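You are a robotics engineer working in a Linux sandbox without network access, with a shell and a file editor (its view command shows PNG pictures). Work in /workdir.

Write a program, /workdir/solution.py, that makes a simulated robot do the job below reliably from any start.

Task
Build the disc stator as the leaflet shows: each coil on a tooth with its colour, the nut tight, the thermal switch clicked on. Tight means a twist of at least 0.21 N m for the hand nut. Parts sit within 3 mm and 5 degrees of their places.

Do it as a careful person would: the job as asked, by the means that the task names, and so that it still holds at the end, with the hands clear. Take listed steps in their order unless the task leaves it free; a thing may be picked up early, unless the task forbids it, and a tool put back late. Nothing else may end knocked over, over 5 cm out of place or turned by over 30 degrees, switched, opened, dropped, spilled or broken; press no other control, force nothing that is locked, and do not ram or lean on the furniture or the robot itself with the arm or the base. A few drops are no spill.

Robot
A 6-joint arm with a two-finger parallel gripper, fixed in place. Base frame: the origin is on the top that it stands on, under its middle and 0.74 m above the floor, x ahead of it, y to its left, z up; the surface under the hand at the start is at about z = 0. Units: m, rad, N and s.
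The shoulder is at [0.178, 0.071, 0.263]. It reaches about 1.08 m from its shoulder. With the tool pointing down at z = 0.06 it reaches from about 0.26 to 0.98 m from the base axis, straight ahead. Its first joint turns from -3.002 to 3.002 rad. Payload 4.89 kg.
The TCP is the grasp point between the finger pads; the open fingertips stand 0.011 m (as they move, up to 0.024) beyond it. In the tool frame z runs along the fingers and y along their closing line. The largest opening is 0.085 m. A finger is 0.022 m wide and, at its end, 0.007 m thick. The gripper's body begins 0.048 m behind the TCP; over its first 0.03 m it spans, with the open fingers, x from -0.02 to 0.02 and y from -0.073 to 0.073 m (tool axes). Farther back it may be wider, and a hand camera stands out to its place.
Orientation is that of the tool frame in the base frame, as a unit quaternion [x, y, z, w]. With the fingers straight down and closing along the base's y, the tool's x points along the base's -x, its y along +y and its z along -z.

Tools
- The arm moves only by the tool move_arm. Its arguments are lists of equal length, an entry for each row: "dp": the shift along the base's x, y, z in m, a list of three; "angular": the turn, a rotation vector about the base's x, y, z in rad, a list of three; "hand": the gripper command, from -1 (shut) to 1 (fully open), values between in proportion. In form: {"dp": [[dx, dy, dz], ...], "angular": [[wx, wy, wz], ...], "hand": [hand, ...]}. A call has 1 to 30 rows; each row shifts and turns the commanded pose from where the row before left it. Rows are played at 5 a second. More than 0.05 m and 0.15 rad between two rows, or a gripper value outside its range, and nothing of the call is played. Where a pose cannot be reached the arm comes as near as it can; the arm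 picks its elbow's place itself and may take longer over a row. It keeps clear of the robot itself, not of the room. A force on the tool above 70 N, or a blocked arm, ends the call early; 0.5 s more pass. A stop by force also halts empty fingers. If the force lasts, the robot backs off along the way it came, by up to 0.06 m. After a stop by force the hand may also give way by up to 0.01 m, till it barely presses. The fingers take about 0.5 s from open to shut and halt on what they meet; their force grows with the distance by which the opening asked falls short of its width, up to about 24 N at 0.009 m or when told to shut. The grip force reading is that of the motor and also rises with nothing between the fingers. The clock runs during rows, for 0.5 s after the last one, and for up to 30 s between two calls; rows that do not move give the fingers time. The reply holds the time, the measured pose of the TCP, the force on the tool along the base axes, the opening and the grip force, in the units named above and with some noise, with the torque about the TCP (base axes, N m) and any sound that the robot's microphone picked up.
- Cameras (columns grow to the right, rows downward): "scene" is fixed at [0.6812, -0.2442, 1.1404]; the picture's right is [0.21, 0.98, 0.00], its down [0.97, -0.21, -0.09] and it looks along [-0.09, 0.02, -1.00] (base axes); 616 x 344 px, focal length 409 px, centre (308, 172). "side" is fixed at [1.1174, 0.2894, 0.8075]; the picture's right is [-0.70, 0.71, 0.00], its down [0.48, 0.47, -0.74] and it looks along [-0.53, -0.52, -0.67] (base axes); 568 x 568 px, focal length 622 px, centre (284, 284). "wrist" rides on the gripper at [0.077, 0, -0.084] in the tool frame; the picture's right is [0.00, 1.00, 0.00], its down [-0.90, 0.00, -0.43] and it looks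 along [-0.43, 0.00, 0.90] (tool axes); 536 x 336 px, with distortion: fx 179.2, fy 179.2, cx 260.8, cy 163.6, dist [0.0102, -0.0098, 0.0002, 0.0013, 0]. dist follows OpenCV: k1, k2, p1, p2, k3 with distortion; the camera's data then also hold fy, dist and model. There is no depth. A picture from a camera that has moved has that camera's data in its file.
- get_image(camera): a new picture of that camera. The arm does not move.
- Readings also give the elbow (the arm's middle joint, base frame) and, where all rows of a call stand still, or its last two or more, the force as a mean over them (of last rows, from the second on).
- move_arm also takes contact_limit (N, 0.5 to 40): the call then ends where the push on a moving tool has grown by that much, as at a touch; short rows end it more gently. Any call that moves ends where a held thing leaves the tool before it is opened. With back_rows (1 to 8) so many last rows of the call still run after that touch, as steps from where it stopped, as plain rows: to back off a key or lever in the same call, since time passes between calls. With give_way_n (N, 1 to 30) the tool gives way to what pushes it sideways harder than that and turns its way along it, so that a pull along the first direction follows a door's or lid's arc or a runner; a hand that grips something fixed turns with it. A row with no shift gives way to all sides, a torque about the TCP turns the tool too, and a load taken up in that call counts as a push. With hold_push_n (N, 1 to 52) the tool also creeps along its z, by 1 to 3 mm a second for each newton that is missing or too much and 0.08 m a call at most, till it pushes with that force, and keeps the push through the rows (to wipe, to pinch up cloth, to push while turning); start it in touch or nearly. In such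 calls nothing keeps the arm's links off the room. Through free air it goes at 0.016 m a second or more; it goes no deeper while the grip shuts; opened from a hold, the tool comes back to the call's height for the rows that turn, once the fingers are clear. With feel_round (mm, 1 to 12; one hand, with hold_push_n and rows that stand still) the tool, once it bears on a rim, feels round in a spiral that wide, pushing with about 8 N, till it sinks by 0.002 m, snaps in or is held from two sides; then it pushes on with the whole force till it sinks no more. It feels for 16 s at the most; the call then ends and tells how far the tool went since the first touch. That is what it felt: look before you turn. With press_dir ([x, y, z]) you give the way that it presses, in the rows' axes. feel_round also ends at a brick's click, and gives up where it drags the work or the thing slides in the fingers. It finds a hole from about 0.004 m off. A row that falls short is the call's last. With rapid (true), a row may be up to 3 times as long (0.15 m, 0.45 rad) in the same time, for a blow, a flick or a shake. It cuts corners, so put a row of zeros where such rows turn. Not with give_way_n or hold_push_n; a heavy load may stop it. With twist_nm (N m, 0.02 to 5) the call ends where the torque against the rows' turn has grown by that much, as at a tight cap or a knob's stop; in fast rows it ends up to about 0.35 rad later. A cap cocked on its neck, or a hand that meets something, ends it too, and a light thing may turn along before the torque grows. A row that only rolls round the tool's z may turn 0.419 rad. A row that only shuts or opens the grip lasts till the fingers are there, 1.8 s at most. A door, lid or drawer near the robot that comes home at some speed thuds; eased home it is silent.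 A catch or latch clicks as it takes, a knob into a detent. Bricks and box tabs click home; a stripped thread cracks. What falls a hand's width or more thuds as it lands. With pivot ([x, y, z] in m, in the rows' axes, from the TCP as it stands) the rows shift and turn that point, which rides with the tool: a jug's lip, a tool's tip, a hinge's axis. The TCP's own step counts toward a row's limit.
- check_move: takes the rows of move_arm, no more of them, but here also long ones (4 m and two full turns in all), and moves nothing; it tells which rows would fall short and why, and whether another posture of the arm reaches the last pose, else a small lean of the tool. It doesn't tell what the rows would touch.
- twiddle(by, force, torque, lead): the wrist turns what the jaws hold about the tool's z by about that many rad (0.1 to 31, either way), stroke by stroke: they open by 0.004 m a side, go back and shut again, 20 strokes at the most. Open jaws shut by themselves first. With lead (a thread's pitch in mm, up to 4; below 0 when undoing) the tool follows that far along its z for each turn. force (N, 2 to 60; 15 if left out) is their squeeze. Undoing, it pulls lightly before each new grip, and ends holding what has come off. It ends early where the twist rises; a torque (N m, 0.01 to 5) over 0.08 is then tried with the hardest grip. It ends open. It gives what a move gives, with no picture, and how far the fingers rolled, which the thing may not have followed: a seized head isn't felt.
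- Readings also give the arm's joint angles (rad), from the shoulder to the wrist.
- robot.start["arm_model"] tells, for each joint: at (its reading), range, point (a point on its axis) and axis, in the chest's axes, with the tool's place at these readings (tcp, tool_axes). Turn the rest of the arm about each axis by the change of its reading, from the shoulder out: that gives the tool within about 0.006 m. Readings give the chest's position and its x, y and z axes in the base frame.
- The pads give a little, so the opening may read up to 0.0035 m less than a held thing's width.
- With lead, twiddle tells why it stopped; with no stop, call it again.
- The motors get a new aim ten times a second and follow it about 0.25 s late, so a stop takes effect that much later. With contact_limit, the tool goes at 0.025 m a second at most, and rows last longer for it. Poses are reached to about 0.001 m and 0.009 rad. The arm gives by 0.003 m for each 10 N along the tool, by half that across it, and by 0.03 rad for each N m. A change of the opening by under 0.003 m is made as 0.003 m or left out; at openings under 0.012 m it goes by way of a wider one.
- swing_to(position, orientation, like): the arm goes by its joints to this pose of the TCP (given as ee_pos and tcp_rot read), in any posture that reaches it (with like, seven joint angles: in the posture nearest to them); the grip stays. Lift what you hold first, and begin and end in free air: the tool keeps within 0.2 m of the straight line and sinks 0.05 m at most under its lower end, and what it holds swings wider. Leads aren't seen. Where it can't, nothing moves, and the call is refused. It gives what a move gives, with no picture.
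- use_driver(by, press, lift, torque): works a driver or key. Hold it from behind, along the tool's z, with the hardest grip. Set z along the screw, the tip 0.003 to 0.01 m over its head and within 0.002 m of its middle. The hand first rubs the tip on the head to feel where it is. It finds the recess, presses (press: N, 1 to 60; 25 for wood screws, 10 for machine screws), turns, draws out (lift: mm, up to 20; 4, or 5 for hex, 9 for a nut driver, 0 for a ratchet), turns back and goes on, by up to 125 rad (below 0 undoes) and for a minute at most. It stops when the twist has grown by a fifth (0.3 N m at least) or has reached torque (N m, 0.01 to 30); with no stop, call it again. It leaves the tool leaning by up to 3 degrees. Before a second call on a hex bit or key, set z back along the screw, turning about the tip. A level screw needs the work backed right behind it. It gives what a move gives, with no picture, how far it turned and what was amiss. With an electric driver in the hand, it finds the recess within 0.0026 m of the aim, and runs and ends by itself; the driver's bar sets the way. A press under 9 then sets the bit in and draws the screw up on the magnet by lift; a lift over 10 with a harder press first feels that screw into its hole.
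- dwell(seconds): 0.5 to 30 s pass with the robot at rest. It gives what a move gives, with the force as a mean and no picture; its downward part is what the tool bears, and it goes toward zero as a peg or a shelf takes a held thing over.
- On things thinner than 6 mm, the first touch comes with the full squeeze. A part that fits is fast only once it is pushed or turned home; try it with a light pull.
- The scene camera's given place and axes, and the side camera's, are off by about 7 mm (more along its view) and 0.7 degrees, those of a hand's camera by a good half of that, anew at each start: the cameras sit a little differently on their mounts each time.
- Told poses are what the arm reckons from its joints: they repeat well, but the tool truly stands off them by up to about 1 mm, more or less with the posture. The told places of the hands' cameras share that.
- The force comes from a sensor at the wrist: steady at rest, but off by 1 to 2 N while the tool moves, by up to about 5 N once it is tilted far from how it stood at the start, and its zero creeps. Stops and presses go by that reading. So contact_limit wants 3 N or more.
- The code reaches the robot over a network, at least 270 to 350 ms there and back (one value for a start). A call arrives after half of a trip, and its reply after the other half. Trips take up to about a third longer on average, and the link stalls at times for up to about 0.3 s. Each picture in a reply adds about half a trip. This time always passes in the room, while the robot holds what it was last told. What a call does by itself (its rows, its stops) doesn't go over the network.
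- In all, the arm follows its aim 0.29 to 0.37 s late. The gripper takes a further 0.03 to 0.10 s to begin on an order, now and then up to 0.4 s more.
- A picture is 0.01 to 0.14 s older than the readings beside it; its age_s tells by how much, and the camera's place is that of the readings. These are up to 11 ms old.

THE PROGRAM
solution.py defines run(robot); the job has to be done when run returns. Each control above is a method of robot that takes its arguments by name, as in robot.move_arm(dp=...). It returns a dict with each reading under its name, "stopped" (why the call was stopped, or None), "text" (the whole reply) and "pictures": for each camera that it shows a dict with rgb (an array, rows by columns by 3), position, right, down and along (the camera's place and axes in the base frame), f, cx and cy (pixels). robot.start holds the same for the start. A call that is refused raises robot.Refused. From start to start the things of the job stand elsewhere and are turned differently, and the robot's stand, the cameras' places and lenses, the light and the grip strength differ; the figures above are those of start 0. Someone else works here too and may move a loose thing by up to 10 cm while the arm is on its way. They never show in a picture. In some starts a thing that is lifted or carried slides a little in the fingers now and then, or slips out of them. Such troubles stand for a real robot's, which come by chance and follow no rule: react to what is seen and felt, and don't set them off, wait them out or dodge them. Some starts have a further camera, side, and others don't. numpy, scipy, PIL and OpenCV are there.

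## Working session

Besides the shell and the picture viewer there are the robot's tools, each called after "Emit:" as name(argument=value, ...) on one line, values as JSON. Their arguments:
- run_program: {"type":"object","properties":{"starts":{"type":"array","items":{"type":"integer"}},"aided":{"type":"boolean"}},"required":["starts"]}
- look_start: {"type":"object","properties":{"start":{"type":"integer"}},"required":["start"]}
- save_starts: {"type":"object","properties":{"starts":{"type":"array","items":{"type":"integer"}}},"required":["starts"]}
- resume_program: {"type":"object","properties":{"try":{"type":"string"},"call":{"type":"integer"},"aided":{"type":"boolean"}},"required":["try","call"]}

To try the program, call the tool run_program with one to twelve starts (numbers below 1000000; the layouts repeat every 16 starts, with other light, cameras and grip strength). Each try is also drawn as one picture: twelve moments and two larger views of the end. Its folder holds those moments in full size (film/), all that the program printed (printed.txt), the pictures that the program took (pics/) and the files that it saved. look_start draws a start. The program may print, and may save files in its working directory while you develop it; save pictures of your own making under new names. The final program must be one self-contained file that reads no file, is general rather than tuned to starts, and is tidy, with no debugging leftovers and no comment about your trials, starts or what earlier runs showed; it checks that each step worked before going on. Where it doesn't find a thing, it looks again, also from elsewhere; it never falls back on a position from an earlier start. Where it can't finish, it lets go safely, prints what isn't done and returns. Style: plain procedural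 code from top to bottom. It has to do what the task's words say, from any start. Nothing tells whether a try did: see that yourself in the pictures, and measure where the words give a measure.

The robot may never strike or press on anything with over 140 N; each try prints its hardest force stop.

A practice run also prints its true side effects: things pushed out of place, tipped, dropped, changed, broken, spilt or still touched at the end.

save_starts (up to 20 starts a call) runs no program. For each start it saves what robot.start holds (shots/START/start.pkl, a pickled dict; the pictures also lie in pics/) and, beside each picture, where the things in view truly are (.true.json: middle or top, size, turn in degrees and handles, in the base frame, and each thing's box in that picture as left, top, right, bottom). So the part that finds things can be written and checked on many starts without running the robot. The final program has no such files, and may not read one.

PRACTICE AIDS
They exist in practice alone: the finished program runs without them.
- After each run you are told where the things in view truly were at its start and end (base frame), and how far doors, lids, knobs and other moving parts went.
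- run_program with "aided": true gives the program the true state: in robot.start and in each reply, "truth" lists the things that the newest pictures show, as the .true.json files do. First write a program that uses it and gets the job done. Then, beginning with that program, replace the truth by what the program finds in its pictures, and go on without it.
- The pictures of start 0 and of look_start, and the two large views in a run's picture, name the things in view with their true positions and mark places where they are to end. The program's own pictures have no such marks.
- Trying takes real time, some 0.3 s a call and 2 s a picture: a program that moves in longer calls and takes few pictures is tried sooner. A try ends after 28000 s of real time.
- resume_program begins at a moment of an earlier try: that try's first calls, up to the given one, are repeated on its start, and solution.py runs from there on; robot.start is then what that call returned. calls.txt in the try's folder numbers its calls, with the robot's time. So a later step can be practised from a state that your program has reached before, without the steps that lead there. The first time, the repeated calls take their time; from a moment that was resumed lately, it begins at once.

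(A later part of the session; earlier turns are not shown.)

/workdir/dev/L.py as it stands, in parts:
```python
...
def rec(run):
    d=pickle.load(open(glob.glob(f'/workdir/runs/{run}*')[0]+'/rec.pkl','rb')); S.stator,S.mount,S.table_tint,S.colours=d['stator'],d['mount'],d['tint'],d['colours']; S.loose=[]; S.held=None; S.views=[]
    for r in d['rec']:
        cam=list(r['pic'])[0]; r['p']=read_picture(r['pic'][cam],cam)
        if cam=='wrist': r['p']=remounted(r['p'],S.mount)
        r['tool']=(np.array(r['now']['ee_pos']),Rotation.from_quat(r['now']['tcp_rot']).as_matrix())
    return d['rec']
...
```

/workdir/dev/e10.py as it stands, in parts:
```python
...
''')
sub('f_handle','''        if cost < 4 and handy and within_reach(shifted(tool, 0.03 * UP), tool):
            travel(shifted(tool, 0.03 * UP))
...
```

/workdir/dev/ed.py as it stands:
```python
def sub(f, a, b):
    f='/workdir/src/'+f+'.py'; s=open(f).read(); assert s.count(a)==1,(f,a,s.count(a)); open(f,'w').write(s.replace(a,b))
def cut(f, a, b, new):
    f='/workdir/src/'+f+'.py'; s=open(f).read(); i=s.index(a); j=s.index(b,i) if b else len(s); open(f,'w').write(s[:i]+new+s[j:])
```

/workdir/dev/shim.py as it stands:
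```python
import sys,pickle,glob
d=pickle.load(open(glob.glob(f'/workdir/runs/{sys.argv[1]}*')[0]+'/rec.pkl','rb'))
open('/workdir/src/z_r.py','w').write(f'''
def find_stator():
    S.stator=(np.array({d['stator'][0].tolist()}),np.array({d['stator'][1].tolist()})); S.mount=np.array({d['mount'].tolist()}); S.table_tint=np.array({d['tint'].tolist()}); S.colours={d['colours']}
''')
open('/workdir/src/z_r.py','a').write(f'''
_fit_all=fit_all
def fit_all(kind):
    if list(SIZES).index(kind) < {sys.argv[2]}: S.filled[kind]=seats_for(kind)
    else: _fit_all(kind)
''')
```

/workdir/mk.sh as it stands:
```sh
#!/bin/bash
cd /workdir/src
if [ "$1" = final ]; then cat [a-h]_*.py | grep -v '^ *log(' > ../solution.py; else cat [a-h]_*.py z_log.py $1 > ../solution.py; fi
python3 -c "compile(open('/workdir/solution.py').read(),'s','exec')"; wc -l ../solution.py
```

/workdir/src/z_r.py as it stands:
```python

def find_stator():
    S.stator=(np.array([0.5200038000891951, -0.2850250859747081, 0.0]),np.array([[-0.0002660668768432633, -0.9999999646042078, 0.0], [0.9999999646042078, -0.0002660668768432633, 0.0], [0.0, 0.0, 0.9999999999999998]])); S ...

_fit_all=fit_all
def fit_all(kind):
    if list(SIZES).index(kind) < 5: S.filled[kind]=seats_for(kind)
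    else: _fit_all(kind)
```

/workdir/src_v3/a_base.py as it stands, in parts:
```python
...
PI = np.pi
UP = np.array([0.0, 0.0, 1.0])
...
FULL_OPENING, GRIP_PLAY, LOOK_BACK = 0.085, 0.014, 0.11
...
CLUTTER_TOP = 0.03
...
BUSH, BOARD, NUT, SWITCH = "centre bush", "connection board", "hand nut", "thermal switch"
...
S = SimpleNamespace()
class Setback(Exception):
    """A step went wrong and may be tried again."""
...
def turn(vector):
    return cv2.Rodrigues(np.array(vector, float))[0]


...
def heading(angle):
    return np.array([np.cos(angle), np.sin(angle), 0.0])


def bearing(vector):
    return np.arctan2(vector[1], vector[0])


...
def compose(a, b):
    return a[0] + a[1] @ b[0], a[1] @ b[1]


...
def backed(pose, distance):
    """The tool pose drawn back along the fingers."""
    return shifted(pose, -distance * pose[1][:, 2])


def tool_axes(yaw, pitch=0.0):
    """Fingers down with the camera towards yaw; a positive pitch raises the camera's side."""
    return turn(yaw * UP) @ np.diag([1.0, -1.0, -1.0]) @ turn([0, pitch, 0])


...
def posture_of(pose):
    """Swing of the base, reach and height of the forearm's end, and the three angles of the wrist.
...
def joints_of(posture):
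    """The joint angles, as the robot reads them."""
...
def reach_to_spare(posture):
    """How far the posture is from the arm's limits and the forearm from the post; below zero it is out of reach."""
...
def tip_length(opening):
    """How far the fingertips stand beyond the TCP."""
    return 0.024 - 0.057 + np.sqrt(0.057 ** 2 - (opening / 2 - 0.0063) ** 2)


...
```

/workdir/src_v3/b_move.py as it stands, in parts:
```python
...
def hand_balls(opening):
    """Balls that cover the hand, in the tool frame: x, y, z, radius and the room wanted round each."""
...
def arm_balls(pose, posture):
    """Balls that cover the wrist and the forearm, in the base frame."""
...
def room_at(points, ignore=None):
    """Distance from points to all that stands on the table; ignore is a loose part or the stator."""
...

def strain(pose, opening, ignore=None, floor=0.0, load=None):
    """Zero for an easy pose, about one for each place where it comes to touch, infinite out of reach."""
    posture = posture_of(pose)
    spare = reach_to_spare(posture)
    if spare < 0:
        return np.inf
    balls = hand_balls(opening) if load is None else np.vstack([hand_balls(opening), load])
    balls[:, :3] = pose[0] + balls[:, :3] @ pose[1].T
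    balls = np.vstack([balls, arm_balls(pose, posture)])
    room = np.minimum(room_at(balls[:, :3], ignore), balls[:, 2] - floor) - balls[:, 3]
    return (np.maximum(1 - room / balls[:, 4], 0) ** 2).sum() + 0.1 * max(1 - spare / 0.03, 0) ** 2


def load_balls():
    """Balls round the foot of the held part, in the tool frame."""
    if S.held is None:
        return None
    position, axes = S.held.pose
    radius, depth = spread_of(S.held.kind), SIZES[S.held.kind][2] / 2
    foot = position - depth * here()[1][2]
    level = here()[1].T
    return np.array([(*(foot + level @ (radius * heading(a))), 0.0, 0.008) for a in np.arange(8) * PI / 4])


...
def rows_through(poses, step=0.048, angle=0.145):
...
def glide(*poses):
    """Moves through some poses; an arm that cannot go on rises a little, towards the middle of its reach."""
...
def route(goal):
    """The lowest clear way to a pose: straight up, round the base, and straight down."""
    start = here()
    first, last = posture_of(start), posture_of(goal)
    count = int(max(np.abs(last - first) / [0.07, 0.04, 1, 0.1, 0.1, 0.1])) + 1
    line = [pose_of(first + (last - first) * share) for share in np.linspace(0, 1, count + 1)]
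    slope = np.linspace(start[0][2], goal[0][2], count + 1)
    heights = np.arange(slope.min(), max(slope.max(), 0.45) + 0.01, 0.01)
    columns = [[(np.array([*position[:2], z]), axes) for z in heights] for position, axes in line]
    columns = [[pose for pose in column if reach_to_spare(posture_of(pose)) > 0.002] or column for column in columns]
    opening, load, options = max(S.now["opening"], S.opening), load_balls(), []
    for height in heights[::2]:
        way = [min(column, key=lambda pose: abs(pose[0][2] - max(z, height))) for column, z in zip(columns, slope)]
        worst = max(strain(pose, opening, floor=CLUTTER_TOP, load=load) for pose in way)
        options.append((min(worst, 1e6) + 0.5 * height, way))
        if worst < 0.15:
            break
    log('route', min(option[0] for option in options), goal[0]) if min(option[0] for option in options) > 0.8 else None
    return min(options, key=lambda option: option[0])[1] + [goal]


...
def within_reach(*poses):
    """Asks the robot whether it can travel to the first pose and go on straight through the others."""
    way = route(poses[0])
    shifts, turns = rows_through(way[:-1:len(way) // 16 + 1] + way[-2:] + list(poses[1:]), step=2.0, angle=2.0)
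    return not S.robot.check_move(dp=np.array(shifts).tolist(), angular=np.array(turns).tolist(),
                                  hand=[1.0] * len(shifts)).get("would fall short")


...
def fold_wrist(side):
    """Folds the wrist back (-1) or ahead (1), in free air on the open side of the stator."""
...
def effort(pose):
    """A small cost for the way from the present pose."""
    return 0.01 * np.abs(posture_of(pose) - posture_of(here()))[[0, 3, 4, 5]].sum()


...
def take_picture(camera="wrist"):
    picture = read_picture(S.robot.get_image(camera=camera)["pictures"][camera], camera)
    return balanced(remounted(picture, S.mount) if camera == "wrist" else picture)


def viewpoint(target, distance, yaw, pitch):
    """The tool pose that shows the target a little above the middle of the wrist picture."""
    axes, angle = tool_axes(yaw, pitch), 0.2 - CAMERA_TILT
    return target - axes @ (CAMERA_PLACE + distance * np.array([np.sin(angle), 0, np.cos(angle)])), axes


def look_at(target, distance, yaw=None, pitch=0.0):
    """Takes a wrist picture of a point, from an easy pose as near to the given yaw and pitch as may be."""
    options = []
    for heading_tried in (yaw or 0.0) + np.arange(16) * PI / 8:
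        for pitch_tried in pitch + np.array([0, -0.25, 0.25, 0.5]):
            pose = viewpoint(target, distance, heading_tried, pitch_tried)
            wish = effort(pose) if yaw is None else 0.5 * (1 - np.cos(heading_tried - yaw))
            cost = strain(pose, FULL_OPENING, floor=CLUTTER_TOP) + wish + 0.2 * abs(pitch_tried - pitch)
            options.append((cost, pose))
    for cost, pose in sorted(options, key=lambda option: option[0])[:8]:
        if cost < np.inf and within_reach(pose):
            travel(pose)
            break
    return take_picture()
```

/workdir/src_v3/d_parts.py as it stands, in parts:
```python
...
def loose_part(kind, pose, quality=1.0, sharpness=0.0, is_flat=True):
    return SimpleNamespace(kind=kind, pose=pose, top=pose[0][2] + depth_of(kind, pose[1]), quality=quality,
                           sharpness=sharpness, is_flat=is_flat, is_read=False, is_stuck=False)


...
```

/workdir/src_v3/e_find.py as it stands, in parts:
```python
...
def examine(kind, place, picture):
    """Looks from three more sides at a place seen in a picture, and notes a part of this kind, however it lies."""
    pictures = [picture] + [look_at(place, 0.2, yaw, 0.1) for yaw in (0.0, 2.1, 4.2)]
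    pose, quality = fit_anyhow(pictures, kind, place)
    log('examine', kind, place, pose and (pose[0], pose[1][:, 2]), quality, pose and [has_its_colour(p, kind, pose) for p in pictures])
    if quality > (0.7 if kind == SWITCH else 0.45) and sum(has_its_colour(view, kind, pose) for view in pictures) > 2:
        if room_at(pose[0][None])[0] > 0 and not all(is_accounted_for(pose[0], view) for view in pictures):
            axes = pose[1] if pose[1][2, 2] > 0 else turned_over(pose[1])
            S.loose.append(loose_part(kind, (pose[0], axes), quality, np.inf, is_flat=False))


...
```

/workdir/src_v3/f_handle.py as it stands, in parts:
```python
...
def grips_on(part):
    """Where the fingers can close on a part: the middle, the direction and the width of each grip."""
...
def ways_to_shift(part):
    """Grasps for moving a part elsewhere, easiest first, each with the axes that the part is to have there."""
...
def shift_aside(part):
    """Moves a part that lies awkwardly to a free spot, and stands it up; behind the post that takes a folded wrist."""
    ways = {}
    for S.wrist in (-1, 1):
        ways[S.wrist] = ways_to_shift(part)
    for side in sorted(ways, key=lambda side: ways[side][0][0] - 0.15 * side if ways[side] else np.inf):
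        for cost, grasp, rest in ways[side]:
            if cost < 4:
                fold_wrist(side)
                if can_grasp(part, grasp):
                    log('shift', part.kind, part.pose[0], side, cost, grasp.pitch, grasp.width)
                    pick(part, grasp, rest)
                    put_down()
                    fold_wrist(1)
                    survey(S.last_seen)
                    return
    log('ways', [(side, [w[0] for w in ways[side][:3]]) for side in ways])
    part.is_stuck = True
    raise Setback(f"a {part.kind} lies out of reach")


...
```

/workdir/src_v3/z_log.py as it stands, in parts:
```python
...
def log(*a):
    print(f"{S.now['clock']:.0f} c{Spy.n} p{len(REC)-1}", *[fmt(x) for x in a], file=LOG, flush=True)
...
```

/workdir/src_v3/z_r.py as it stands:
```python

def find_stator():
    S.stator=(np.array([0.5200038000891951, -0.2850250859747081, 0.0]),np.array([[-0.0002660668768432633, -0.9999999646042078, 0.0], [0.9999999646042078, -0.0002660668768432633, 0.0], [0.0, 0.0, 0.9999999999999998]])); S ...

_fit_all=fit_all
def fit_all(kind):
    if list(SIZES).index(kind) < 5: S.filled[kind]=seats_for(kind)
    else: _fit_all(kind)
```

View /workdir/tmp/m.png

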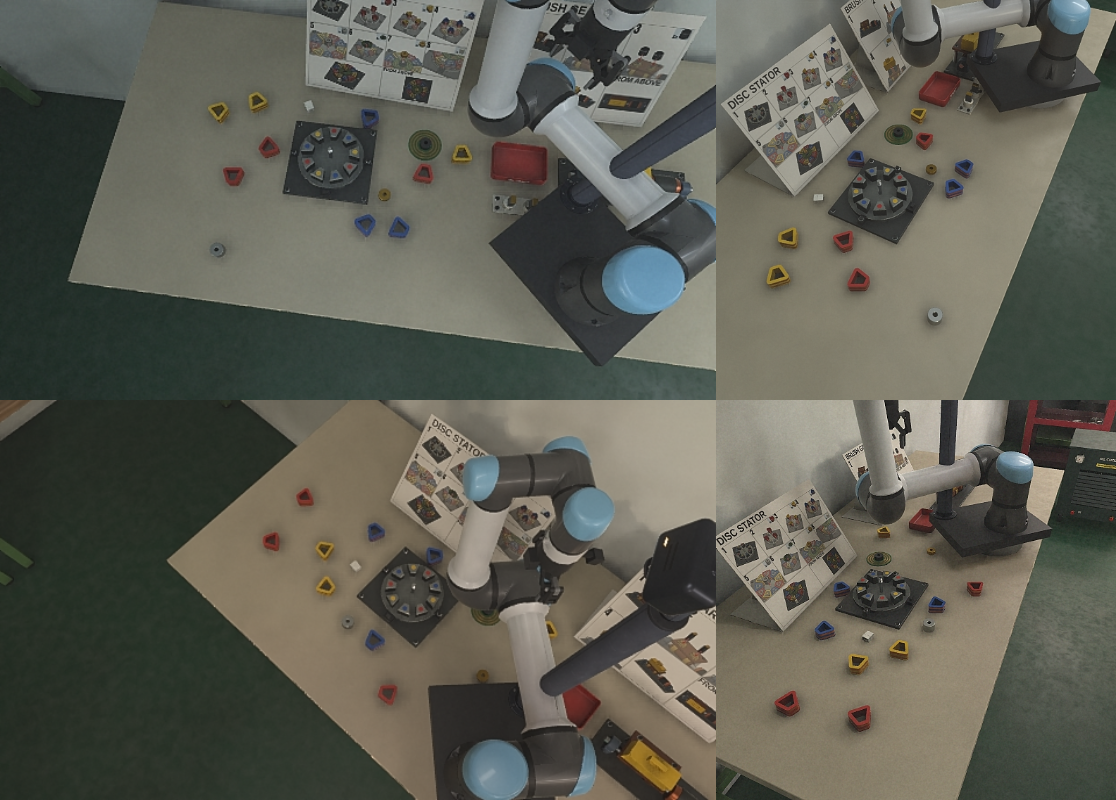

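```bash
cd /workdir && for d in runs/*start39; do echo "== $d $(wc -l < $d/calls.txt) calls; solution $(wc -l < $d/solution.py) lines"; head -c 1100 $d/printed.txt | cut -c1-260; echo; done
```

```text
== runs/020_start39 66 calls; solution 1196 lines
Stopped: the stator was not found. Not done: red coil, yellow coil, blue coil, centre bush, connection board, hand nut, thermal switch.
Traceback (most recent call last):
  File "solution.py", line 1196, in run
    pickle.dump(dict(rec=REC, stator=S.stator, mount=S.mount, tint=S.table_tint, colours=S.colours), open('rec.pkl', 'wb'))
                                                                   ^^^^^^^^^^^^
AttributeError: 'types.SimpleNamespace' object has no attribute 'table_tint'

== runs/022_start39  calls; solution  lines

== runs/023_start39  calls; solution 1220 lines
[-2.2202  0.2794  0.357   0.      1.5708 -2.2202] [-2.2202 -0.2591  0.      1.9676  1.7085  1.5708 -2.2202]
refused [-1.0, 0.4, 0.37, 0, 1.5707963267948966, -1.0] it found no way there; nothing moved
refused [-0.5, 0.3, 0.5, 0, 1.5707963267948966, -0.5] it found no way there; nothing moved
refused [2.4, -0.45, 0.45, 0, 1.5707963267948966, 1.6] it found no way there; nothing moved
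refused [-0.5, 0.3, 0.5, 0, 1.5707963267948966, -0.5] it found no way there; nothing moved
refused [2.4, -0.2, 0.7, 0, 1.5707963267948966, 1.6] it found no way there; nothing moved
refused [-0.5, 0.1, 0.7, 0, 1.5707963267948966, -0.5] it found no way there; nothing moved
refused [2.4, -0.05, 0.7, 0, 1.5707963267948966, 1.6] it found no way there; nothing moved
refused [1.0, -0.05, 0.7, 0, 1.5707963267948966, 1.0] it found no way there; nothing moved
refused [-0.5, 0.1, 0.7, 0, 1.5707963267948966, -0.5] it found no way there; nothing moved
refused [-0.5, 0.3, 0.5, 0, 1.5707963267948966, -0.5] it found no way there; nothing moved

== runs/024_start39 2 calls; solution 1227 lines
[-0.06 -0.38  0.38] [ 1.6  -1.64  0.    1.5  -0.14  1.57  1.6 ]
ok [ 1.7  -0.48  0.38  0.    1.57  1.7 ] [ 1.7  -1.59  0.    1.45 -0.14  1.57  1.7 ] [ 1.7  -1.59  0.    1.45 -0.14  1.57  1.7 ] 1.1 None
glide [ 2.5  -0.45  0.45  0.    1.57  1.6 ] out of reach [ 1.7  -1.59  0.    1.45 -0.14  1.57  1.7 ] [ 2.5  -1.43  0.    1.36 -0.07  1.57  1.6 ] [-0.2  0.4  0.1]
refused [-1.    0.4   0.37  0.    1.57 -1.  ] [-1.    0.03  0.    1.68  1.71  1.57 -1.  ] [ 0.44 -0.35  0.39]
refused [-0.5   0.3   0.5   0.    1.57 -0.5 ] [-0.5  -0.2   0.    1.55  1.36  1.57 -0.5 ] [ 0.48 -0.07  0.52]
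refused [ 2.5  -0.3   0.65  0.    1.57  1.6 ] [ 2.5  -0.91  0.    1.01  0.09  1.57  1.6 ] [ 0.14 -0.23  0.67]
refused [-0.5   0.1   0.7   0.    1.57 -0.5 ] [-0.5  -0.36  0.    1.05  0.69  1.57 -0.5 ] [0.3  0.02 0.72]
refused [ 2.5  -0.15  0.7   0.    1.57  1.6 ] [ 2.5  -0.69  0.    1.01  0.31  1.57  1.6 ] [ 0.02 -0.14  0.72]
refused [ 1.   -0.15  0.7   0.    1.57  1.  ] [ 1.   -0.69  0.    1.01  0.31  1.57  1.  ] [-0.08  0.03  0.72]
refused [-0.5   0.1   0.7   0.    1.57 -0.5 ] [-0.5  -0.36  0.    1.05  0.69  1

== runs/025_start39  calls; solution 1216 lines
refused [ 1.93 -1.56  1.43  1.6 ] [ 0.07 -0.4   0.41]
refused [ 2.27 -1.48  1.37  1.6 ] [ 0.19 -0.37  0.45]
refused [ 2.6 -1.4  1.3  1.6] [ 0.3  -0.3   0.48]
refused [ 2.6  -1.04  1.    1.6 ] [ 0.23 -0.26  0.63]
refused [ 2.6  -0.66  0.7   1.6 ] [ 0.12 -0.19  0.75]
refused [ 2.6 -0.3  0.4  1.6] [-0.02 -0.11  0.82]
refused [ 2.6  -0.2   0.37  1.6 ] [-0.08 -0.07  0.82]
refused [ 2.6  -0.1   0.33  1.6 ] [-0.14 -0.04  0.83]
refused [2.6 0.  0.3 1.6] [-0.19 -0.    0.82]
refused [2.14 0.   0.3  1.47] [-0.17  0.11  0.82]
refused [1.66 0.   0.3  1.33] [-0.09  0.2   0.82]
refused [1.2 0.  0.3 1.2] [0.01 0.25 0.82]
refused [0.64 0.   0.4  0.64] [0.18 0.26 0.81]
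refused [0.06 0.   0.5  0.06] [0.34 0.15 0.79]
refused [-0.5  0.   0.6 -0.5] [ 0.41 -0.04  0.77]
refused [-0.5   0.    0.93 -0.5 ] [ 0.49 -0.08  0.68]
refused [-0.5   0.    1.27 -0.5 ] [ 0.54 -0.11  0.56]
refused [-0.5  0.   1.6 -0.5] [ 0.56 -0.12  0.43]

== runs/026_start39 5 calls; solution 1222 lines
ok [ 1.7  -1.59  1.45  1.7 ] [ 1.7  -1.59  0.    1.45 -0.14  1.57  1.7 ] [-0.02 -0.39  0.4 ] 1.1 None [-0.1  0.1 -0.5]
refused [ 1.77 -1.57  1.44  1.69] [ 0.01 -0.4   0.41]
refused [ 1.85 -1.56  1.43  1.68] [ 0.04 -0.4   0.41]
refused [ 1.93 -1.54  1.41  1.68] [ 0.06 -0.4   0.42]
refused [ 2.   -1.53  1.4   1.67] [ 0.09 -0.4   0.43]
[0.03, 0, 0] would fall short: row 1, 2, 3, 4, 5, 6, 7, 8 (row 1: the arm would meet the robot's body; short by 0.018 m and 0.0 rad; another posture of the arm reaches the last pose)
[0.03, 0, 0.03] would fall short: row 1, 2, 3, 4, 5, 6, 7, 8 (row 1: the arm would meet the robot's body; short by 0.024 m and 0.0 rad; another posture of the arm reaches the last pose)
[0, 0, 0.03] every row is in reach
[-0.03, 0, 0.01] would fall short: row 1, 2, 3, 4, 5, 6, 7, 8 (row 1: the arm would meet the robot's body; short by 0.029 m and 0.0 rad; another posture of the arm reaches the last pose)

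== runs/027_start39 48 calls; solution 1222 lines
[-0.06 -0.38  0.38] [ 1.6  -1.64  0.    1.5  -0.14  1.57  1.6 ] ['2, the arm would meet th', '1, the arm would meet th', '4, the arm would meet th', '4, the arm would meet th', 'ok']
None
[-0.06 -0.38  0.43] [ 1.6  -1.53  0.    1.39 -0.14  1.57  1.6 ] ['2, the arm would meet th', '1, the arm would meet th', '4, the arm would meet th', '4, the arm would meet th', 'ok']
None
refused [-0.5  0.   1.2 -0.5] [ 0.53 -0.11  0.59]
[-0.06 -0.38  0.48] [ 1.6  -1.41  0.    1.25 -0.15  1.57  1.6 ] ['2, the arm would meet th', '1, the arm would meet th', '4, the arm would meet th', '4, the arm would meet th', 'ok']
None
[-0.06 -0.38  0.53] [ 1.6  -1.28  0.    1.1  -0.18  1.57  1.6 ] ['2, the arm would meet th', '1, the arm would meet th', '4, the arm would meet th', '4, the arm would meet th', '6  the arm would meet th']
None
refused [-0.5  0.   1.2 -0.5] [ 0.53 -0.11  0.59]
[-0.06 -0.38  0.58] [ 1.6  -1.15  0.    0.91 -0.23  1.57  1.6 ] ['3, the arm would meet th', '1, the arm would meet th', '4, the arm would meet th', '5, joint 3 at its end (1', '4, the arm would meet th']
None
[-0.06 -0.38  0.

== runs/028_start39 18 calls; solution 1220 lines
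None [ -6.26 -38.26  45.82] [ 160. -146.    0.  131.  -14.  157.  160.] [ 0.1  0.2 -0.6] []
out of reach [ -1.41 -38.32  45.79] [ 173. -146.    0.  135.  -11.  157.  173.] [-0.1  0.3 -0.1] ["out of reach, approached as far as the arm can: row 2 (row 2: the arm would meet the robot's body; short by 0.041 m and 0.0 rad)"]
out of reach [ -1.08 -38.36  45.79] [ 174. -146.    0.  135.  -11.  157.  174.] [-0.5  0.2 -0.3] ["out of reach, approached as far as the arm can: row 1 (row 1: the arm would meet the robot's body; short by 0.042 m and 0.0 rad)"]
out of reach [ -0.78 -38.34  45.78] [ 175. -146.    0.  135.  -11.  157.  175.] [-0.3  0.1 -0.4] ["out of reach, approached as far as the arm can: row 1 (row 1: the arm would meet the robot's body; short by 0.042 m and 0.0 rad)"]
out of reach [ -0.47 -38.26  45.78] [ 176. -146.    0.  135.  -11.  157.  176.] [-0.5  0.4  0. ] ["out of reach, approached as far as the arm can: row 1 (row 1: the arm would meet the robot's body; short by 0.042 m and 0.0 rad)"]
out of reach [ -0.36 -38.25  45.76] [ 176. -146.    0.  135.  -11.  157.  176.] [-0.2  0

== runs/029_start39 5 calls; solution 1218 lines
ok [ 1.66 -1.3   1.    0.    1.57  1.6 ] [ 1.66 -1.3   0.    1.   -0.3   1.57  1.6 ] [-0.04 -0.44  0.51] None
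ok [ 1.66 -1.15  0.75  0.    1.04  1.6 ] [ 1.66 -1.15  0.    0.75 -0.4   1.04  1.6 ] [-0.16 -0.46  0.59] None
ok [ 1.66 -1.    0.5   0.    0.5   1.6 ] [ 1.66 -0.99  0.    0.48 -0.5   0.51  1.6 ] [-0.25 -0.47  0.72] None
ok [ 1.66 -0.9   0.4  -0.79  0.5   1.6 ] [ 1.66 -0.9   0.    0.4   0.28  0.5   1.6 ] [-0.25 -0.4   0.86] None
ok [ 1.66 -0.8   0.3  -1.57  0.5   1.6 ] [ 1.66 -0.8   0.    0.3   1.06  0.5   1.6 ] [-0.25 -0.41  1.  ] None
refused [ 1.66 -0.68  0.28 -1.57  0.5   1.6 ] [-0.26 -0.33  1.05]
refused [ 1.66 -0.57  0.27 -1.57  0.5   1.6 ] [-0.26 -0.26  1.1 ]
refused [ 1.66 -0.45  0.25 -1.57  0.5   1.6 ] [-0.27 -0.18  1.13]
refused [ 1.66 -0.33  0.23 -1.57  0.5   1.6 ] [-0.28 -0.09  1.15]
refused [ 1.66 -0.22  0.22 -1.57  0.5   1.6 ] [-0.29 -0.01  1.17]
bash: runs/022_start39/calls.txt: No such file or directory
bash: runs/022_start39/solution.py: No such file or directory
head: cannot open 'runs/022_start39/printed.txt' for reading: No such file or directory
bash: runs/023_start39/calls.txt: No such file or directory
bash: runs/025_start39/calls.txt: No such file or directory
```

```bash
cd /workdir && ls runs/045_start119/film | head -14 | tr '\n' ' '; python3 -c "
import cv2,numpy as np,glob
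f=sorted(glob.glob('runs/045_start119/film/*'))
ims=[cv2.imread(x) for x in f if x.endswith(('png','jpg'))][:12]
print(ims[0].shape)
ims=[i[:i.shape[0]//2, i.shape[1]//3:] for i in ims[2:8]]
cv2.imwrite('tmp/m.png',np.vstack([np.hstack(ims[:3]),np.hstack(ims[3:])]))"; awk '$1>=355 && $1<=850' runs/045_start119/log.txt | grep -v -E 'seated|hint|parts' | cut -c1-130 | awk '/short/{s++; next} {if(s) print "   (short x" s ")"; s=0; print}' | head -50
```

```text
00_0s.png 01_86s.png 02_195s.png 03_397s.png 04_847s.png 05_1227s.png 06_1726s.png 07_2457s.png 08_3395s.png 09_3990s.png 10_4678s.png 11_5434s.png (400, 640, 3)
355 c191 p41 ways ((-1 (33.6 34.53 35.1)) (1 (34.56 37.84 38.03)))
355 c191 p41 SETBACK a yellow coil lies out of reach
450 c228 p57 examine yellow coil [-0.0835 -0.4276 0.0927] ([-0.1886 -0.4385 0.0119] [-0.0126 0.0311 0.9994]) 0.7875 (True True Tru
494 c238 p61 examine yellow coil [-0.05 -0.4648 0.0228] ([-0.0454 -0.4504 0.0294] [0.0824 0.9912 -0.1037]) 0.3021 (False False Fal
494 c239 p62 route 1e+06 [-0.2676 -0.5175 0.083]
   (short x1)
494 c240 p62 route 1e+06 [-0.1749 -0.536 0.083]
   (short x1)
494 c241 p62 route 1e+06 [-0.2075 -0.5425 0.083]
   (short x1)
494 c242 p62 route 1e+06 [-0.24 -0.536 0.083]
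   (short x1)
494 c244 p63 route 1e+06 [-0.2589 -0.5252 0.083]
   (short x1)
494 c245 p63 route 1e+06 [-0.1959 -0.5417 0.083]
   (short x1)
494 c246 p63 route 1e+06 [-0.1645 -0.5308 0.083]
   (short x1)
494 c247 p63 route 1e+06 [-0.229 -0.5397 0.083]
   (short x1)
494 c249 p64 route 1e+06 [-0.2744 -0.5099 0.083]
   (short x1)
494 c250 p64 route 1e+06 [-0.1845 -0.5393 0.083]
   (short x1)
494 c251 p64 route 1e+06 [-0.2492 -0.5315 0.083]
   (short x1)
494 c252 p64 route 1e+06 [-0.2176 -0.5418 0.083]
   (short x1)
494 c253 p64 route 1e+06 [-0.1549 -0.5243 0.083]
494 c254 p64 route 1e+06 [-0.1549 -0.5243 0.083]
533 c256 p65 examine yellow coil [-0.2075 -0.4574 0.0086] ([-0.1859 -0.4413 0.0294] [-0.4049 0.8981 0.1716]) 0.526 (False False Fa
533 c256 p65 route 1e+06 [-0.2984 -0.5313 0.1045]
   (short x1)
533 c257 p65 route 624.4 [-0.2057 -0.5497 0.1045]
533 c258 p65 route 624.4 [-0.2057 -0.5497 0.1045]
561 c260 p66 route 506.7 [-0.2896 -0.5389 0.1045]
   (short x1)
561 c261 p66 route 404.4 [-0.2266 -0.5554 0.1045]
   (short x1)
561 c262 p66 route 627.6 [-0.2598 -0.5534 0.1045]
   (short x1)
561 c264 p67 route 1e+06 [-0.3051 -0.5237 0.1045]
   (short x1)
561 c265 p67 route 557.1 [-0.2799 -0.5453 0.1045]
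   (short x1)
561 c266 p67 route 297.7 [-0.2153 -0.553 0.1045]
   (short x1)
561 c267 p67 route 513.2 [-0.2484 -0.5556 0.1045]
   (short x1)
561 c269 p68 examine yellow coil [-0.2382 -0.4711 0.0301] ([-0.1991 -0.4638 0.0546] [0.0955 0.3173 0.9435]) 0.5281 (True True True
```

View /workdir/tmp/m.png

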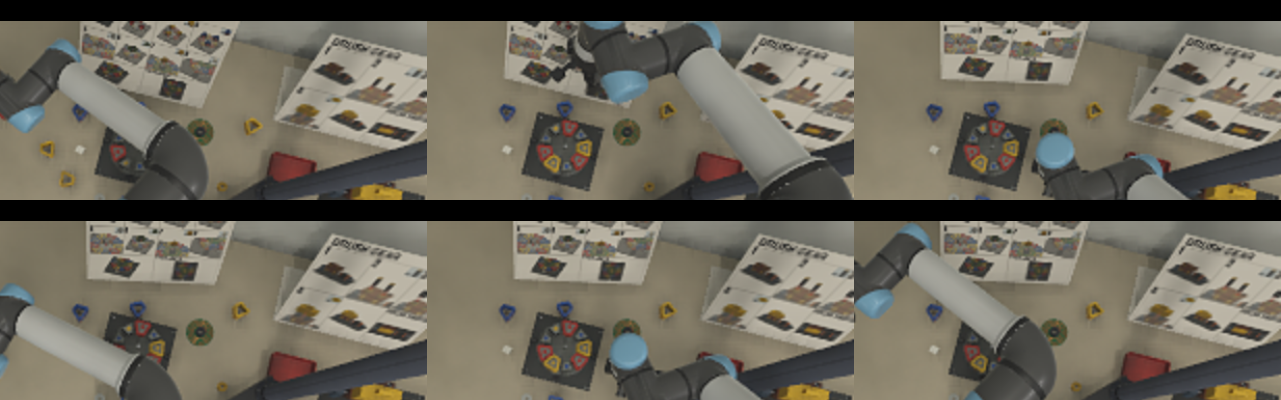

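```bash
cd /workdir && grep -H ' route ' runs/03[3-8]*/log.txt runs/04[145]*/log.txt | grep -v start119 | awk '{print $1,$5,$6,$7,$8}' | sed 's#runs/##; s#/log.txt##' | sort -k2 -g -r | awk '{k=$2" "$3; if(!(k in s)){s[k]=1; print}}' | head -40; grep -B3 -A4 'route 1e' runs/037_start84/log.txt | cut -c1-170
```

```text
037_start84:376 1e+06 [0.4716 -0.8348 0.1191]
033_start71:0 1e+06 [0.1586 -0.501 0.2555]
352 c180 p42 parts ((therma [0.2637 -0.8038 0.0073] 1) (yellow [0.4689 -0.894 0.012] 0.99))
365 c183 p43 parts ((yellow [0.4687 -0.8936 0.012] 0.96))
376 c186 p44 parts ((yellow [0.4687 -0.8938 0.012] 0.99))
376 c186 p44 route 1e+06 [0.4716 -0.8348 0.1191]
376 c187 p44 route 1e+06 [0.4716 -0.8348 0.1191]
387 c189 p45 parts ((yellow [0.4687 -0.8938 0.012] 0.99))
402 c193 p46 parts ((blue c [0.3438 -0.4416 0.012] 1) (blue c [0.2846 -0.3782 0.012] 1) (hand n [0.2589 -0.4731 0.008] 0.81))
410 c196 p47 parts ((blue c [0.2846 -0.3782 0.012] 1) (hand n [0.2589 -0.4731 0.008] 0.81) (yellow [0.0253 -0.4382 0.012] 0.99) (blue c [0.1527 -0.6699 0.012] 1) (connec 
410 c197 p47 shift yellow coil [0.4687 -0.8938 0.012] 1 0.1049 -0.5236 0.044
```

```bash
cd /workdir/dev && python3 - <<'E'
from ed import *
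cut('b_move','def strain(pose','def load_balls','''def crowding(pose, opening, ignore=None, floor=0.0, load=None):
    """Zero where hand and arm have all the room they want, and one more for each place where they come to touch."""
    balls = hand_balls(opening) if load is None else np.vstack([hand_balls(opening), load])
    balls[:, :3] = pose[0] + balls[:, :3] @ pose[1].T
    balls = np.vstack([balls, arm_balls(pose, posture_of(pose))])
    room = np.minimum(room_at(balls[:, :3], ignore), balls[:, 2] - floor) - balls[:, 3]
    return (np.maximum(1 - room / balls[:, 4], 0) ** 2).sum()


def strain(pose, opening, ignore=None, floor=0.0):
    """The crowding of a pose, with a little more near the arm's limits; infinite out of reach."""
    spare = reach_to_spare(posture_of(pose))
    return np.inf if spare < 0 else crowding(pose, opening, ignore, floor) + 0.1 * max(1 - spare / 0.03, 0) ** 2


''')
sub('b_move','"""The lowest clear way to a pose: straight up, round the base, and straight down."""','"""The lowest clear way to a pose: straight up, round the base, and straight down; None if there is none."""')
cut('b_move','        worst = max(strain(','    shifts, turns = rows_through(way[:-1','''        worst = max(crowding(pose, opening, floor=CLUTTER_TOP, load=load) for pose in way)
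        if worst < 1:
            options.append((worst + 0.5 * height, way + [goal]))
        if worst < 0.15:
            break
    log('route', worst, goal[0]) if not options else None
    return min(options, key=lambda option: option[0])[1] if options else None


def travel(goal):
    way = route(goal)
    if way is None:
        raise Setback("the arm has no clear way")
    glide(*way)


def within_reach(*poses):
    """Asks the robot whether it can travel to the first pose and go on straight through the others."""
    way = route(poses[0])
    if way is None:
        return False
''')
cut('b_move','def look_at(',None,'''def look_at(target, distance, yaw=None, pitch=0.0):
    """Takes a wrist picture of a point from a clear pose near the given yaw and pitch, or else from farther off."""
    for far, tilts in ((1.0, (0.0, -0.25, 0.25, 0.5)), (1.5, (0.0, 0.3, 0.6, 0.9))):
        options = []
        for direction in (yaw or 0.0) + np.arange(16) * PI / 8:
            for tilt in tilts:
                pose = viewpoint(target, far * distance, direction, pitch + tilt)
                cost = strain(pose, FULL_OPENING, floor=CLUTTER_TOP)
                if cost < 1:
                    wish = effort(pose) if yaw is None else 0.5 * (1 - np.cos(direction - yaw))
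                    options.append((cost + wish + 0.2 * abs(tilt), pose))
        for _, pose in sorted(options, key=lambda option: option[0])[:8]:
            if within_reach(pose):
                travel(pose)
                return take_picture()
    log('noview', target)
    return take_picture()
''')
sub('e_find','quality, np.inf, is_flat=False))','quality, quality / np.sqrt(0.15), is_flat=False))')
E
grep -n 'load=' ../src/*.py; cd .. && ./mk.sh && cd dev && python3 - <<'E'
from L import *
import os
st=[]
for d in sorted(glob.glob('/workdir/runs/04[45]*')):
    b=os.path.basename(d)
    if b[-3:] in('116','119'): continue
    for r in rec(b):
        if 'look_at' in r['by']:
            S.wrist=np.sign(r['now']['joint angles'][5]); st.append((strain(r['tool'],0.085,floor=CLUTTER_TOP),b,r['by'][1:3]))
print(len(st),[(round(float(s[0]),2),)+s[1:] for s in sorted(st,key=lambda s:-s[0])[:8]])
R=rec('045_start119'); S.wrist=1; S.now=R[41]['now']; S.opening=0.06
t=np.array([-0.189,-0.439,0.012])
for far,tilts in ((1.0,(0,-.25,.25,.5)),(1.5,(0,.3,.6,.9))):
    print(far,[(k,tl,round(float(c),2)) for k in range(16) for tl in tilts for c in [strain(viewpoint(t,far*0.2,k*PI/8,0.1+tl),0.085,floor=0.03)] if c<1])
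p=loose_part('yellow coil',(t,turn(np.radians(81)*UP))); S.loose=[p,loose_part(BOARD,(np.array([-0.042,-0.442,0.009]),np.eye(3)))]
for S.wrist in (1,-1): print(S.wrist,[(round(float(w[0]),2),round(w[1].pitch,2)) for w in ways_to_shift(p)[:4]])
E
```

```text
../src/b_move.py:57:def crowding(pose, opening, ignore=None, floor=0.0, load=None):
../src/b_move.py:160:        worst = max(crowding(pose, opening, floor=CLUTTER_TOP, load=load) for pose in way)
1404 ../solution.py
1203 [(0.08, '044_start109', ['survey', 'look_for']), (0.04, '045_start115', ['survey', 'run']), (0.04, '045_start120', ['survey', 'run']), (0.03, '045_start114', ['survey', 'run']), (0.03, '044_start108', ['survey', 'run']), (0.03, '044_start101', ['read_switch', 'fetch']), (0.03, '045_start117', ['read_switch', 'fetch']), (0.03, '044_start104', ['survey', 'run'])]
1.0 []
1.5 [(6, 0.6, 0.02), (6, 0.9, 0.7), (7, 0.6, 0.0), (7, 0.9, 0.0), (8, 0.6, 0.0), (8, 0.9, 0.0), (9, 0.9, 0.0)]
1 [(7.1, np.float64(0.79)), (7.73, np.float64(0.87)), (8.42, np.float64(-0.79)), (9.88, np.float64(0.96))]
-1 [(6.58, np.float64(0.7)), (6.75, np.float64(-0.7)), (7.06, np.float64(0.79)), (7.79, np.float64(0.87))]
```

```bash
cd /workdir/dev && python3 - <<'E'
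from L import *
R=rec('045_start119'); S.wrist=1; S.now=R[41]['now']; S.opening=0.06
t=np.array([-0.189,-0.439,0.012]); print((t-S.stator[0])@S.stator[1])
p=loose_part('yellow coil',(t,turn(np.radians(81)*UP))); S.loose=[p,loose_part(BOARD,(np.array([-0.042,-0.442,0.009]),np.eye(3)))]
def why(pose,op):
    balls=hand_balls(op); balls[:,:3]=pose[0]+balls[:,:3]@pose[1].T; balls=np.vstack([balls,arm_balls(pose,posture_of(pose))])
    room=np.minimum(room_at(balls[:,:3],p),balls[:,2])-balls[:,3]
    return [(k,round(room[k]*1000),((balls[k,:3]-S.stator[0])@S.stator[1]).round(2).tolist()) for k in range(len(room)) if room[k]<0.6*balls[k,4]]
for S.wrist in (1,-1):
    for w in ways_to_shift(p)[:3]:
        g=compose(p.pose,w[1].pose); print(S.wrist,round(w[0],2),round(w[1].pitch,2),w[1].width,'yaw',round(np.degrees(bearing(g[1][:,0]))),joints_of(posture_of(g)).round(2))
        for b in (0,0.05,0.11): print('    ',b,why(backed(g,b),w[1].width+GRIP_PLAY))
# any yaw / pitch
for S.wrist in (1,-1):
    out=[]
    for yaw in np.radians(np.arange(0,360,10)):
        for pitch in np.radians(np.arange(-50,76,5)):
            ax=tool_axes(yaw,pitch); g=backed((np.array([*t[:2],0.003+0.011*abs(np.sin(pitch))])+0.008*np.sin(pitch)*heading(yaw),ax),tip_length(0.05))
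            out.append((round(float(sum(strain(backed(g,b),0.064,p) for b in (0,0.05,0.11))),2),round(np.degrees(yaw)),round(np.degrees(pitch))))
    print(S.wrist,sorted(out)[:14])
print([round(np.degrees(d+PI/2))%360 for _,d,w in grips_on(p)])
E
```

```text
[-0.209  0.293  0.012]
1 7.1 0.79 0.044 yaw 171 [-2.01  0.8   0.    2.21  3.28  2.32 -1.96]
     0 [(14, -12, [-0.23, 0.24, 0.05]), (15, 4, [-0.21, 0.23, 0.07])]
     0.05 []
     0.11 []
1 7.73 0.87 0.044 yaw 171 [-1.98  0.85  0.    2.19  3.33  2.41 -1.95]
     0 [(14, -12, [-0.22, 0.24, 0.05]), (15, 3, [-0.21, 0.22, 0.06]), (19, 3, [-0.15, 0.21, 0.04])]
     0.05 []
     0.11 []
1 8.42 -0.79 0.044 yaw -9 [-2.01  0.8   0.    2.21  3.28  2.32  1.18]
     0 [(6, -12, [-0.23, 0.24, 0.05]), (7, 4, [-0.21, 0.23, 0.07]), (21, -2, [-0.13, 0.18, 0.04])]
     0.05 []
     0.11 []
-1 6.58 0.7 0.044 yaw 171 [-2.04  0.83  0.    1.66 -0.39 -2.23  1.17]
     0 [(14, -11, [-0.23, 0.24, 0.05]), (15, 3, [-0.22, 0.23, 0.07])]
     0.05 []
     0.11 []
-1 6.75 -0.7 0.044 yaw -9 [-2.04  0.83  0.    1.66 -0.39 -2.23 -1.97]
     0 [(6, -11, [-0.23, 0.24, 0.05]), (7, 3, [-0.22, 0.23, 0.07])]
     0.05 []
     0.11 []
-1 7.06 0.79 0.044 yaw 171 [-2.01  0.85  0.    1.66 -0.35 -2.32  1.18]
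     0 [(14, -12, [-0.23, 0.24, 0.05]), (15, 4, [-0.21, 0.23, 0.07])]
     0.05 []
     0.11 []
1 [(1.7, 190, 45), (2.11, 190, 50), (3.12, 10, -45), (3.3, 180, 45), (3.81, 180, 50), (4.13, 190, 55), (4.72, 0, -45), (5.53, 10, -50), (5.76, 180, 55), (7.07, 0, -50), (8.53, 190, 60), (9.02, 170, 45), (9.69, 170, 50), (10.44, 180, 60)]
-1 [(2.65, 190, 55), (3.28, 180, 45), (3.66, 180, 40), (3.81, 180, 50), (3.84, 0, -40), (4.69, 0, -45), (4.74, 140, 20), (4.74, 320, -20), (5.76, 180, 55), (6.01, 160, 30), (6.01, 340, -30), (6.21, 150, 25), (6.21, 330, -25), (6.45, 170, 35)]
[171, 241, 101, 213, 129]
```

```bash
cd /workdir/dev && python3 - <<'E'
from ed import *
sub('f_handle','''            if cost < 4:
                fold_wrist(side)''','''            if cost < (10 if part.is_flat else 4):
                fold_wrist(side)''')
E
cd .. && ./mk.sh
```

```text
1404 ../solution.py
```

Emit:
run_program(starts=[119])

```text
start 119: the program ran to its end; ended at 940 s after 455 calls; force stops 0; side effects: none; picture: runs/047_start119/film.png
truly, at the start (base frame, m): red coil middle [0.253, -0.217, 0.012], turned 159.0 degrees; yellow coil middle [0.413, -0.644, 0.012], turned 147.0 degrees; blue coil middle [0.262, -0.697, 0.012], turned 114.0 degrees; red coil middle [0.568, -0.677, 0.012], turned 180.0 degrees; yellow coil middle [0.407, -0.525, 0.012], turned -38.0 degrees; blue coil middle [0.281, -0.361, 0.012], turned -134.0 degrees; red coil middle [0.47, -0.819, 0.012], turned -159.0 degrees; yellow coil middle [-0.195, -0.375, 0.012], turned 89.0 degrees; blue coil middle [0.092, -0.61, 0.012], turned 2.0 degrees; centre bush middle [0.351, -0.419, 0.012], turned 35.0 degrees; connection board middle [-0.042, -0.442, 0.009], turned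 -131.0 degrees; hand nut middle [-0.006, -0.255, 0.008], turned -130.0 degrees; thermal switch middle [0.323, -0.589, 0.008], turned -143.0 degrees
truly, at the end (base frame, m): red coil middle [0.225, -0.515, 0.034], turned -15.0 degrees; yellow coil middle [0.116, -0.464, 0.034], turned 145.0 degrees; blue coil middle [0.192, -0.443, 0.034], turned 65.0 degrees; red coil middle [0.123, -0.542, 0.034], turned -135.0 degrees; yellow coil middle [0.221, -0.472, 0.034], turned 25.0 degrees; blue coil middle [0.106, -0.504, 0.034], turned -175.0 degrees; red coil middle [0.151, -0.44, 0.034], turned 105.0 degrees; yellow coil middle [0.161, -0.559, 0.034], turned -96.0 degrees; blue coil middle [0.201, -0.548, 0.034], turned -55.0 degrees; centre bush middle [0.166, -0.499, 0.034], turned -56.0 degrees; connection board middle [0.166, -0.499, 0.055], turned 139.0 degrees; hand nut middle [0.166, -0.499, 0.072], turned 124.0 degrees; thermal switch middle [0.237, -0.428, 0.035], turned 135.0 degrees; leaflet middle [-0.006, -0.724, 0.133], turned 135.0 degrees
The stator is built.
```

```bash
cd /workdir && sed -n 178,190p runs/045_start119/calls.txt | tr '\n' ';'; python3 dev/shim.py 045_start119 1 && ./mk.sh z_r.py
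```

```text
178 318.3 s move_arm;179 322.2 s move_arm;180 322.5 s get_image;181 324.1 s move_arm;182 325.6 s move_arm;183 326.8 s move_arm;184 328.3 s move_arm;185 328.6 s get_image;186 329.1 s get_image;187 329.7 s get_image;188 330.2 s get_image;189 351.3 s check_move;190 354.7 s move_arm;1412 ../solution.py
```

Emit:
resume_program(try="045_start119", call=184)

```text
start 119: the program ran to its end; ended at 1249 s after 384 calls; force stops 0; side effects: none; picture: runs/048_start119/film.png
truly, at the start (base frame, m): red coil middle [0.253, -0.217, 0.012], turned 159.0 degrees; yellow coil middle [0.413, -0.644, 0.012], turned 147.0 degrees; blue coil middle [0.262, -0.697, 0.012], turned 114.0 degrees; red coil middle [0.568, -0.677, 0.012], turned 180.0 degrees; yellow coil middle [0.407, -0.525, 0.012], turned -38.0 degrees; blue coil middle [0.281, -0.361, 0.012], turned -134.0 degrees; red coil middle [0.47, -0.819, 0.012], turned -159.0 degrees; yellow coil middle [-0.195, -0.375, 0.012], turned 89.0 degrees; blue coil middle [0.092, -0.61, 0.012], turned 2.0 degrees; centre bush middle [0.351, -0.419, 0.012], turned 35.0 degrees; connection board middle [-0.042, -0.442, 0.009], turned -131.0 degrees; hand nut middle [-0.006, -0.255, 0.008], turned -130.0 degrees; thermal switch middle [0.323, -0.589, 0.008], turned -143.0 degrees
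truly, at the end (base frame, m): red coil middle [0.123, -0.542, 0.034], turned -135.0 degrees; yellow coil middle [0.116, -0.464, 0.034], turned 145.0 degrees; blue coil middle [0.192, -0.444, 0.034], turned 65.0 degrees; red coil middle [0.225, -0.515, 0.034], turned -15.0 degrees; yellow coil middle [0.221, -0.474, 0.034], turned 25.0 degrees; blue coil middle [0.106, -0.504, 0.034], turned -175.0 degrees; red coil middle [0.151, -0.439, 0.034], turned 105.0 degrees; yellow coil middle [0.161, -0.559, 0.034], turned -95.0 degrees; blue coil middle [0.201, -0.548, 0.034], turned -55.0 degrees; centre bush middle [0.167, -0.499, 0.034], turned -56.0 degrees; connection board middle [0.167, -0.499, 0.055], turned 139.0 degrees; hand nut middle [0.166, -0.499, 0.072], turned 122.0 degrees; thermal switch middle [0.237, -0.428, 0.035], turned 134.0 degrees; leaflet middle [-0.006, -0.724, 0.133], turned 135.0 degrees
Trying again: the thermal switch did not click on.
The stator is built.
```

```bash
cd /workdir; grep -E 'shift|route|noview' runs/048_start119/log.txt | cut -c1-140; tail -28 runs/048_start119/log.txt | grep -v parts | cut -c1-230; grep -h -A8 'lower thermal' runs/044_start106/log.txt | cut -c1-200 | head -9; grep -h -B1 'pressed' runs/04[45]*/log.txt runs/03[78]*/log.txt | grep -E '!!' | sed -E 's/.*!! //; s/;.*//' | sort | uniq -c
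```

```text
378 c22 p6 shift yellow coil [-0.1884 -0.4377 0.012] 1 5.457 0.7854 0.044
677 c171 p35 shift connection board [-0.0425 -0.4418 0.009] 1 0.1068 0.5236 0.032
743 c210 p41 shift hand nut [-0.0059 -0.255 0.008] 1 0.1753 0.6981 0.032
1005 c274 p52 shift thermal switch [0.3234 -0.5889 0.0073] 1 1.006 0 0.0206
1056 c302 p57 shift thermal switch [0.3793 -0.5833 0.0073] 1 0.1536 -0.6981 0.0206
1060 c305 p58 follow thermal switch [0.379 -0.5836 0.0073] [-0.0003 -0.0003 0.] -0.00417 1
1067 c308 p58 grip thermal switch 0.0211 [-0.0007 0.0005 -0.0003]
1077 c312 p58 down thermal switch [0.3572 -0.647 0.013] 0.03484 [0.0005 -0.0003 0.0007]
1091 c320 p60 switch ([0.358 -0.6472 0.013] [[-0.6014 -0.799   0.    ] [ 0.799  -0.6014  0.    ] [ 0.      0.      1.    ]]) {1: np.float32(-0.14042053)}
1096 c325 p61 follow thermal switch [0.3577 -0.6471 0.013] [-0.0003 0.0001 0.] 0.004205 1
1104 c329 p61 grip thermal switch 0.0211 [-0.0003 0.0001 -0.0005]
1113 c333 p62 held thermal switch [-0.2379 0.1377 -0.3478] 0.95
1118 c335 p62 lower thermal switch [0.0201 -0.1946 0.9015] (0 0.2 0.6)
1135 c336 p62 pressed [-0.0799 0.1054 0.7015] (0.4 -3 6.5) False
1138 c339 p63 held thermal switch [-0.2046 0.1164 0.1737] 0.975
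1141 c340 p63 lower thermal switch [0.1201 0.0054 0.9015] (-0.5 1.1 3.1)
1159 c341 p63 pressed [-0.3799 0.0054 0.9015] (3.7 -1.8 4.9) False
1160 c342 p63 SETBACK the thermal switch did not click on
1167 c345 p63 down thermal switch [0.3572 -0.3501 0.013] 0.008051 [-0.0003 -0.0004 -0.0003]
1173 c350 p64 seated thermal switch [-2.36 2.63 0.00] 0.225 True
1185 c356 p66 switch ([0.3566 -0.3501 0.013] [[-0.6075 -0.7943  0.    ] [ 0.7943 -0.6075  0.    ] [ 0.      0.      1.    ]]) {1: np.float32(-0.15110448)}
1191 c361 p67 follow thermal switch [0.3567 -0.3503 0.013] [0.0001 -0.0001 0.] -0.01453 1.125
1198 c365 p67 grip thermal switch 0.0207 [-0. -0.0001 -0.0001]
1202 c368 p68 held thermal switch [-0.1281 -0.1413 -0.0729] 0.9
1206 c370 p68 lower thermal switch [0.1647 0.1643 0.8018] (0.1 0.4 0.4)
1224 c371 p68 pressed [0.0647 0.3643 0.7018] (1.7 -1.7 7.1) False
1227 c374 p69 held thermal switch [-0.624 -0.1584 0.3457] 0.95
1232 c377 p69 lower thermal switch [-0.04 0.26 7.60] (0.4 0.1 -0.8)
1232 c378 p69 !! stopped in row 10: it sank and bears again, or is held from two sides; the commanded pose is now the measured one (heard: snap) [0.237 -0.4275 0.0537]
1242 c378 p69 pressed [0.1647 0.2643 -0.0982] (0.6 -0.1 0.1) True
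1247 c383 p70 seated thermal switch [-0.1941 -0.0343 0.] 1 True
1143 c532 p108 lower thermal switch [0.47 -0.12 8.80] (0.4 -1.5 -1.3)
1152 c533 p108 pressed [0.07 -0.32 1.30] (0.8 -0.9 1.3) False
1155 c536 p109 held thermal switch [0.0935 -0.1222 -0.198] 0.8
1160 c539 p109 lower thermal switch [0.07 0.18 10.00] (0.4 -1.7 0.2)
1160 c540 p109 !! stopped in row 10: it sank and bears again, or is held from two sides; the commanded pose is now the measured one (heard: snap) [0.5701 -0.1838 0.0551]
1170 c540 p109 pressed [0.57 0.08 1.60] (0.3 -0.9 1.4) True
1176 c545 p110 seated thermal switch [0.1946 0.1229 0.] 1 True
     40 stopped in row 10: it sank and bears again, or is held from two sides
```

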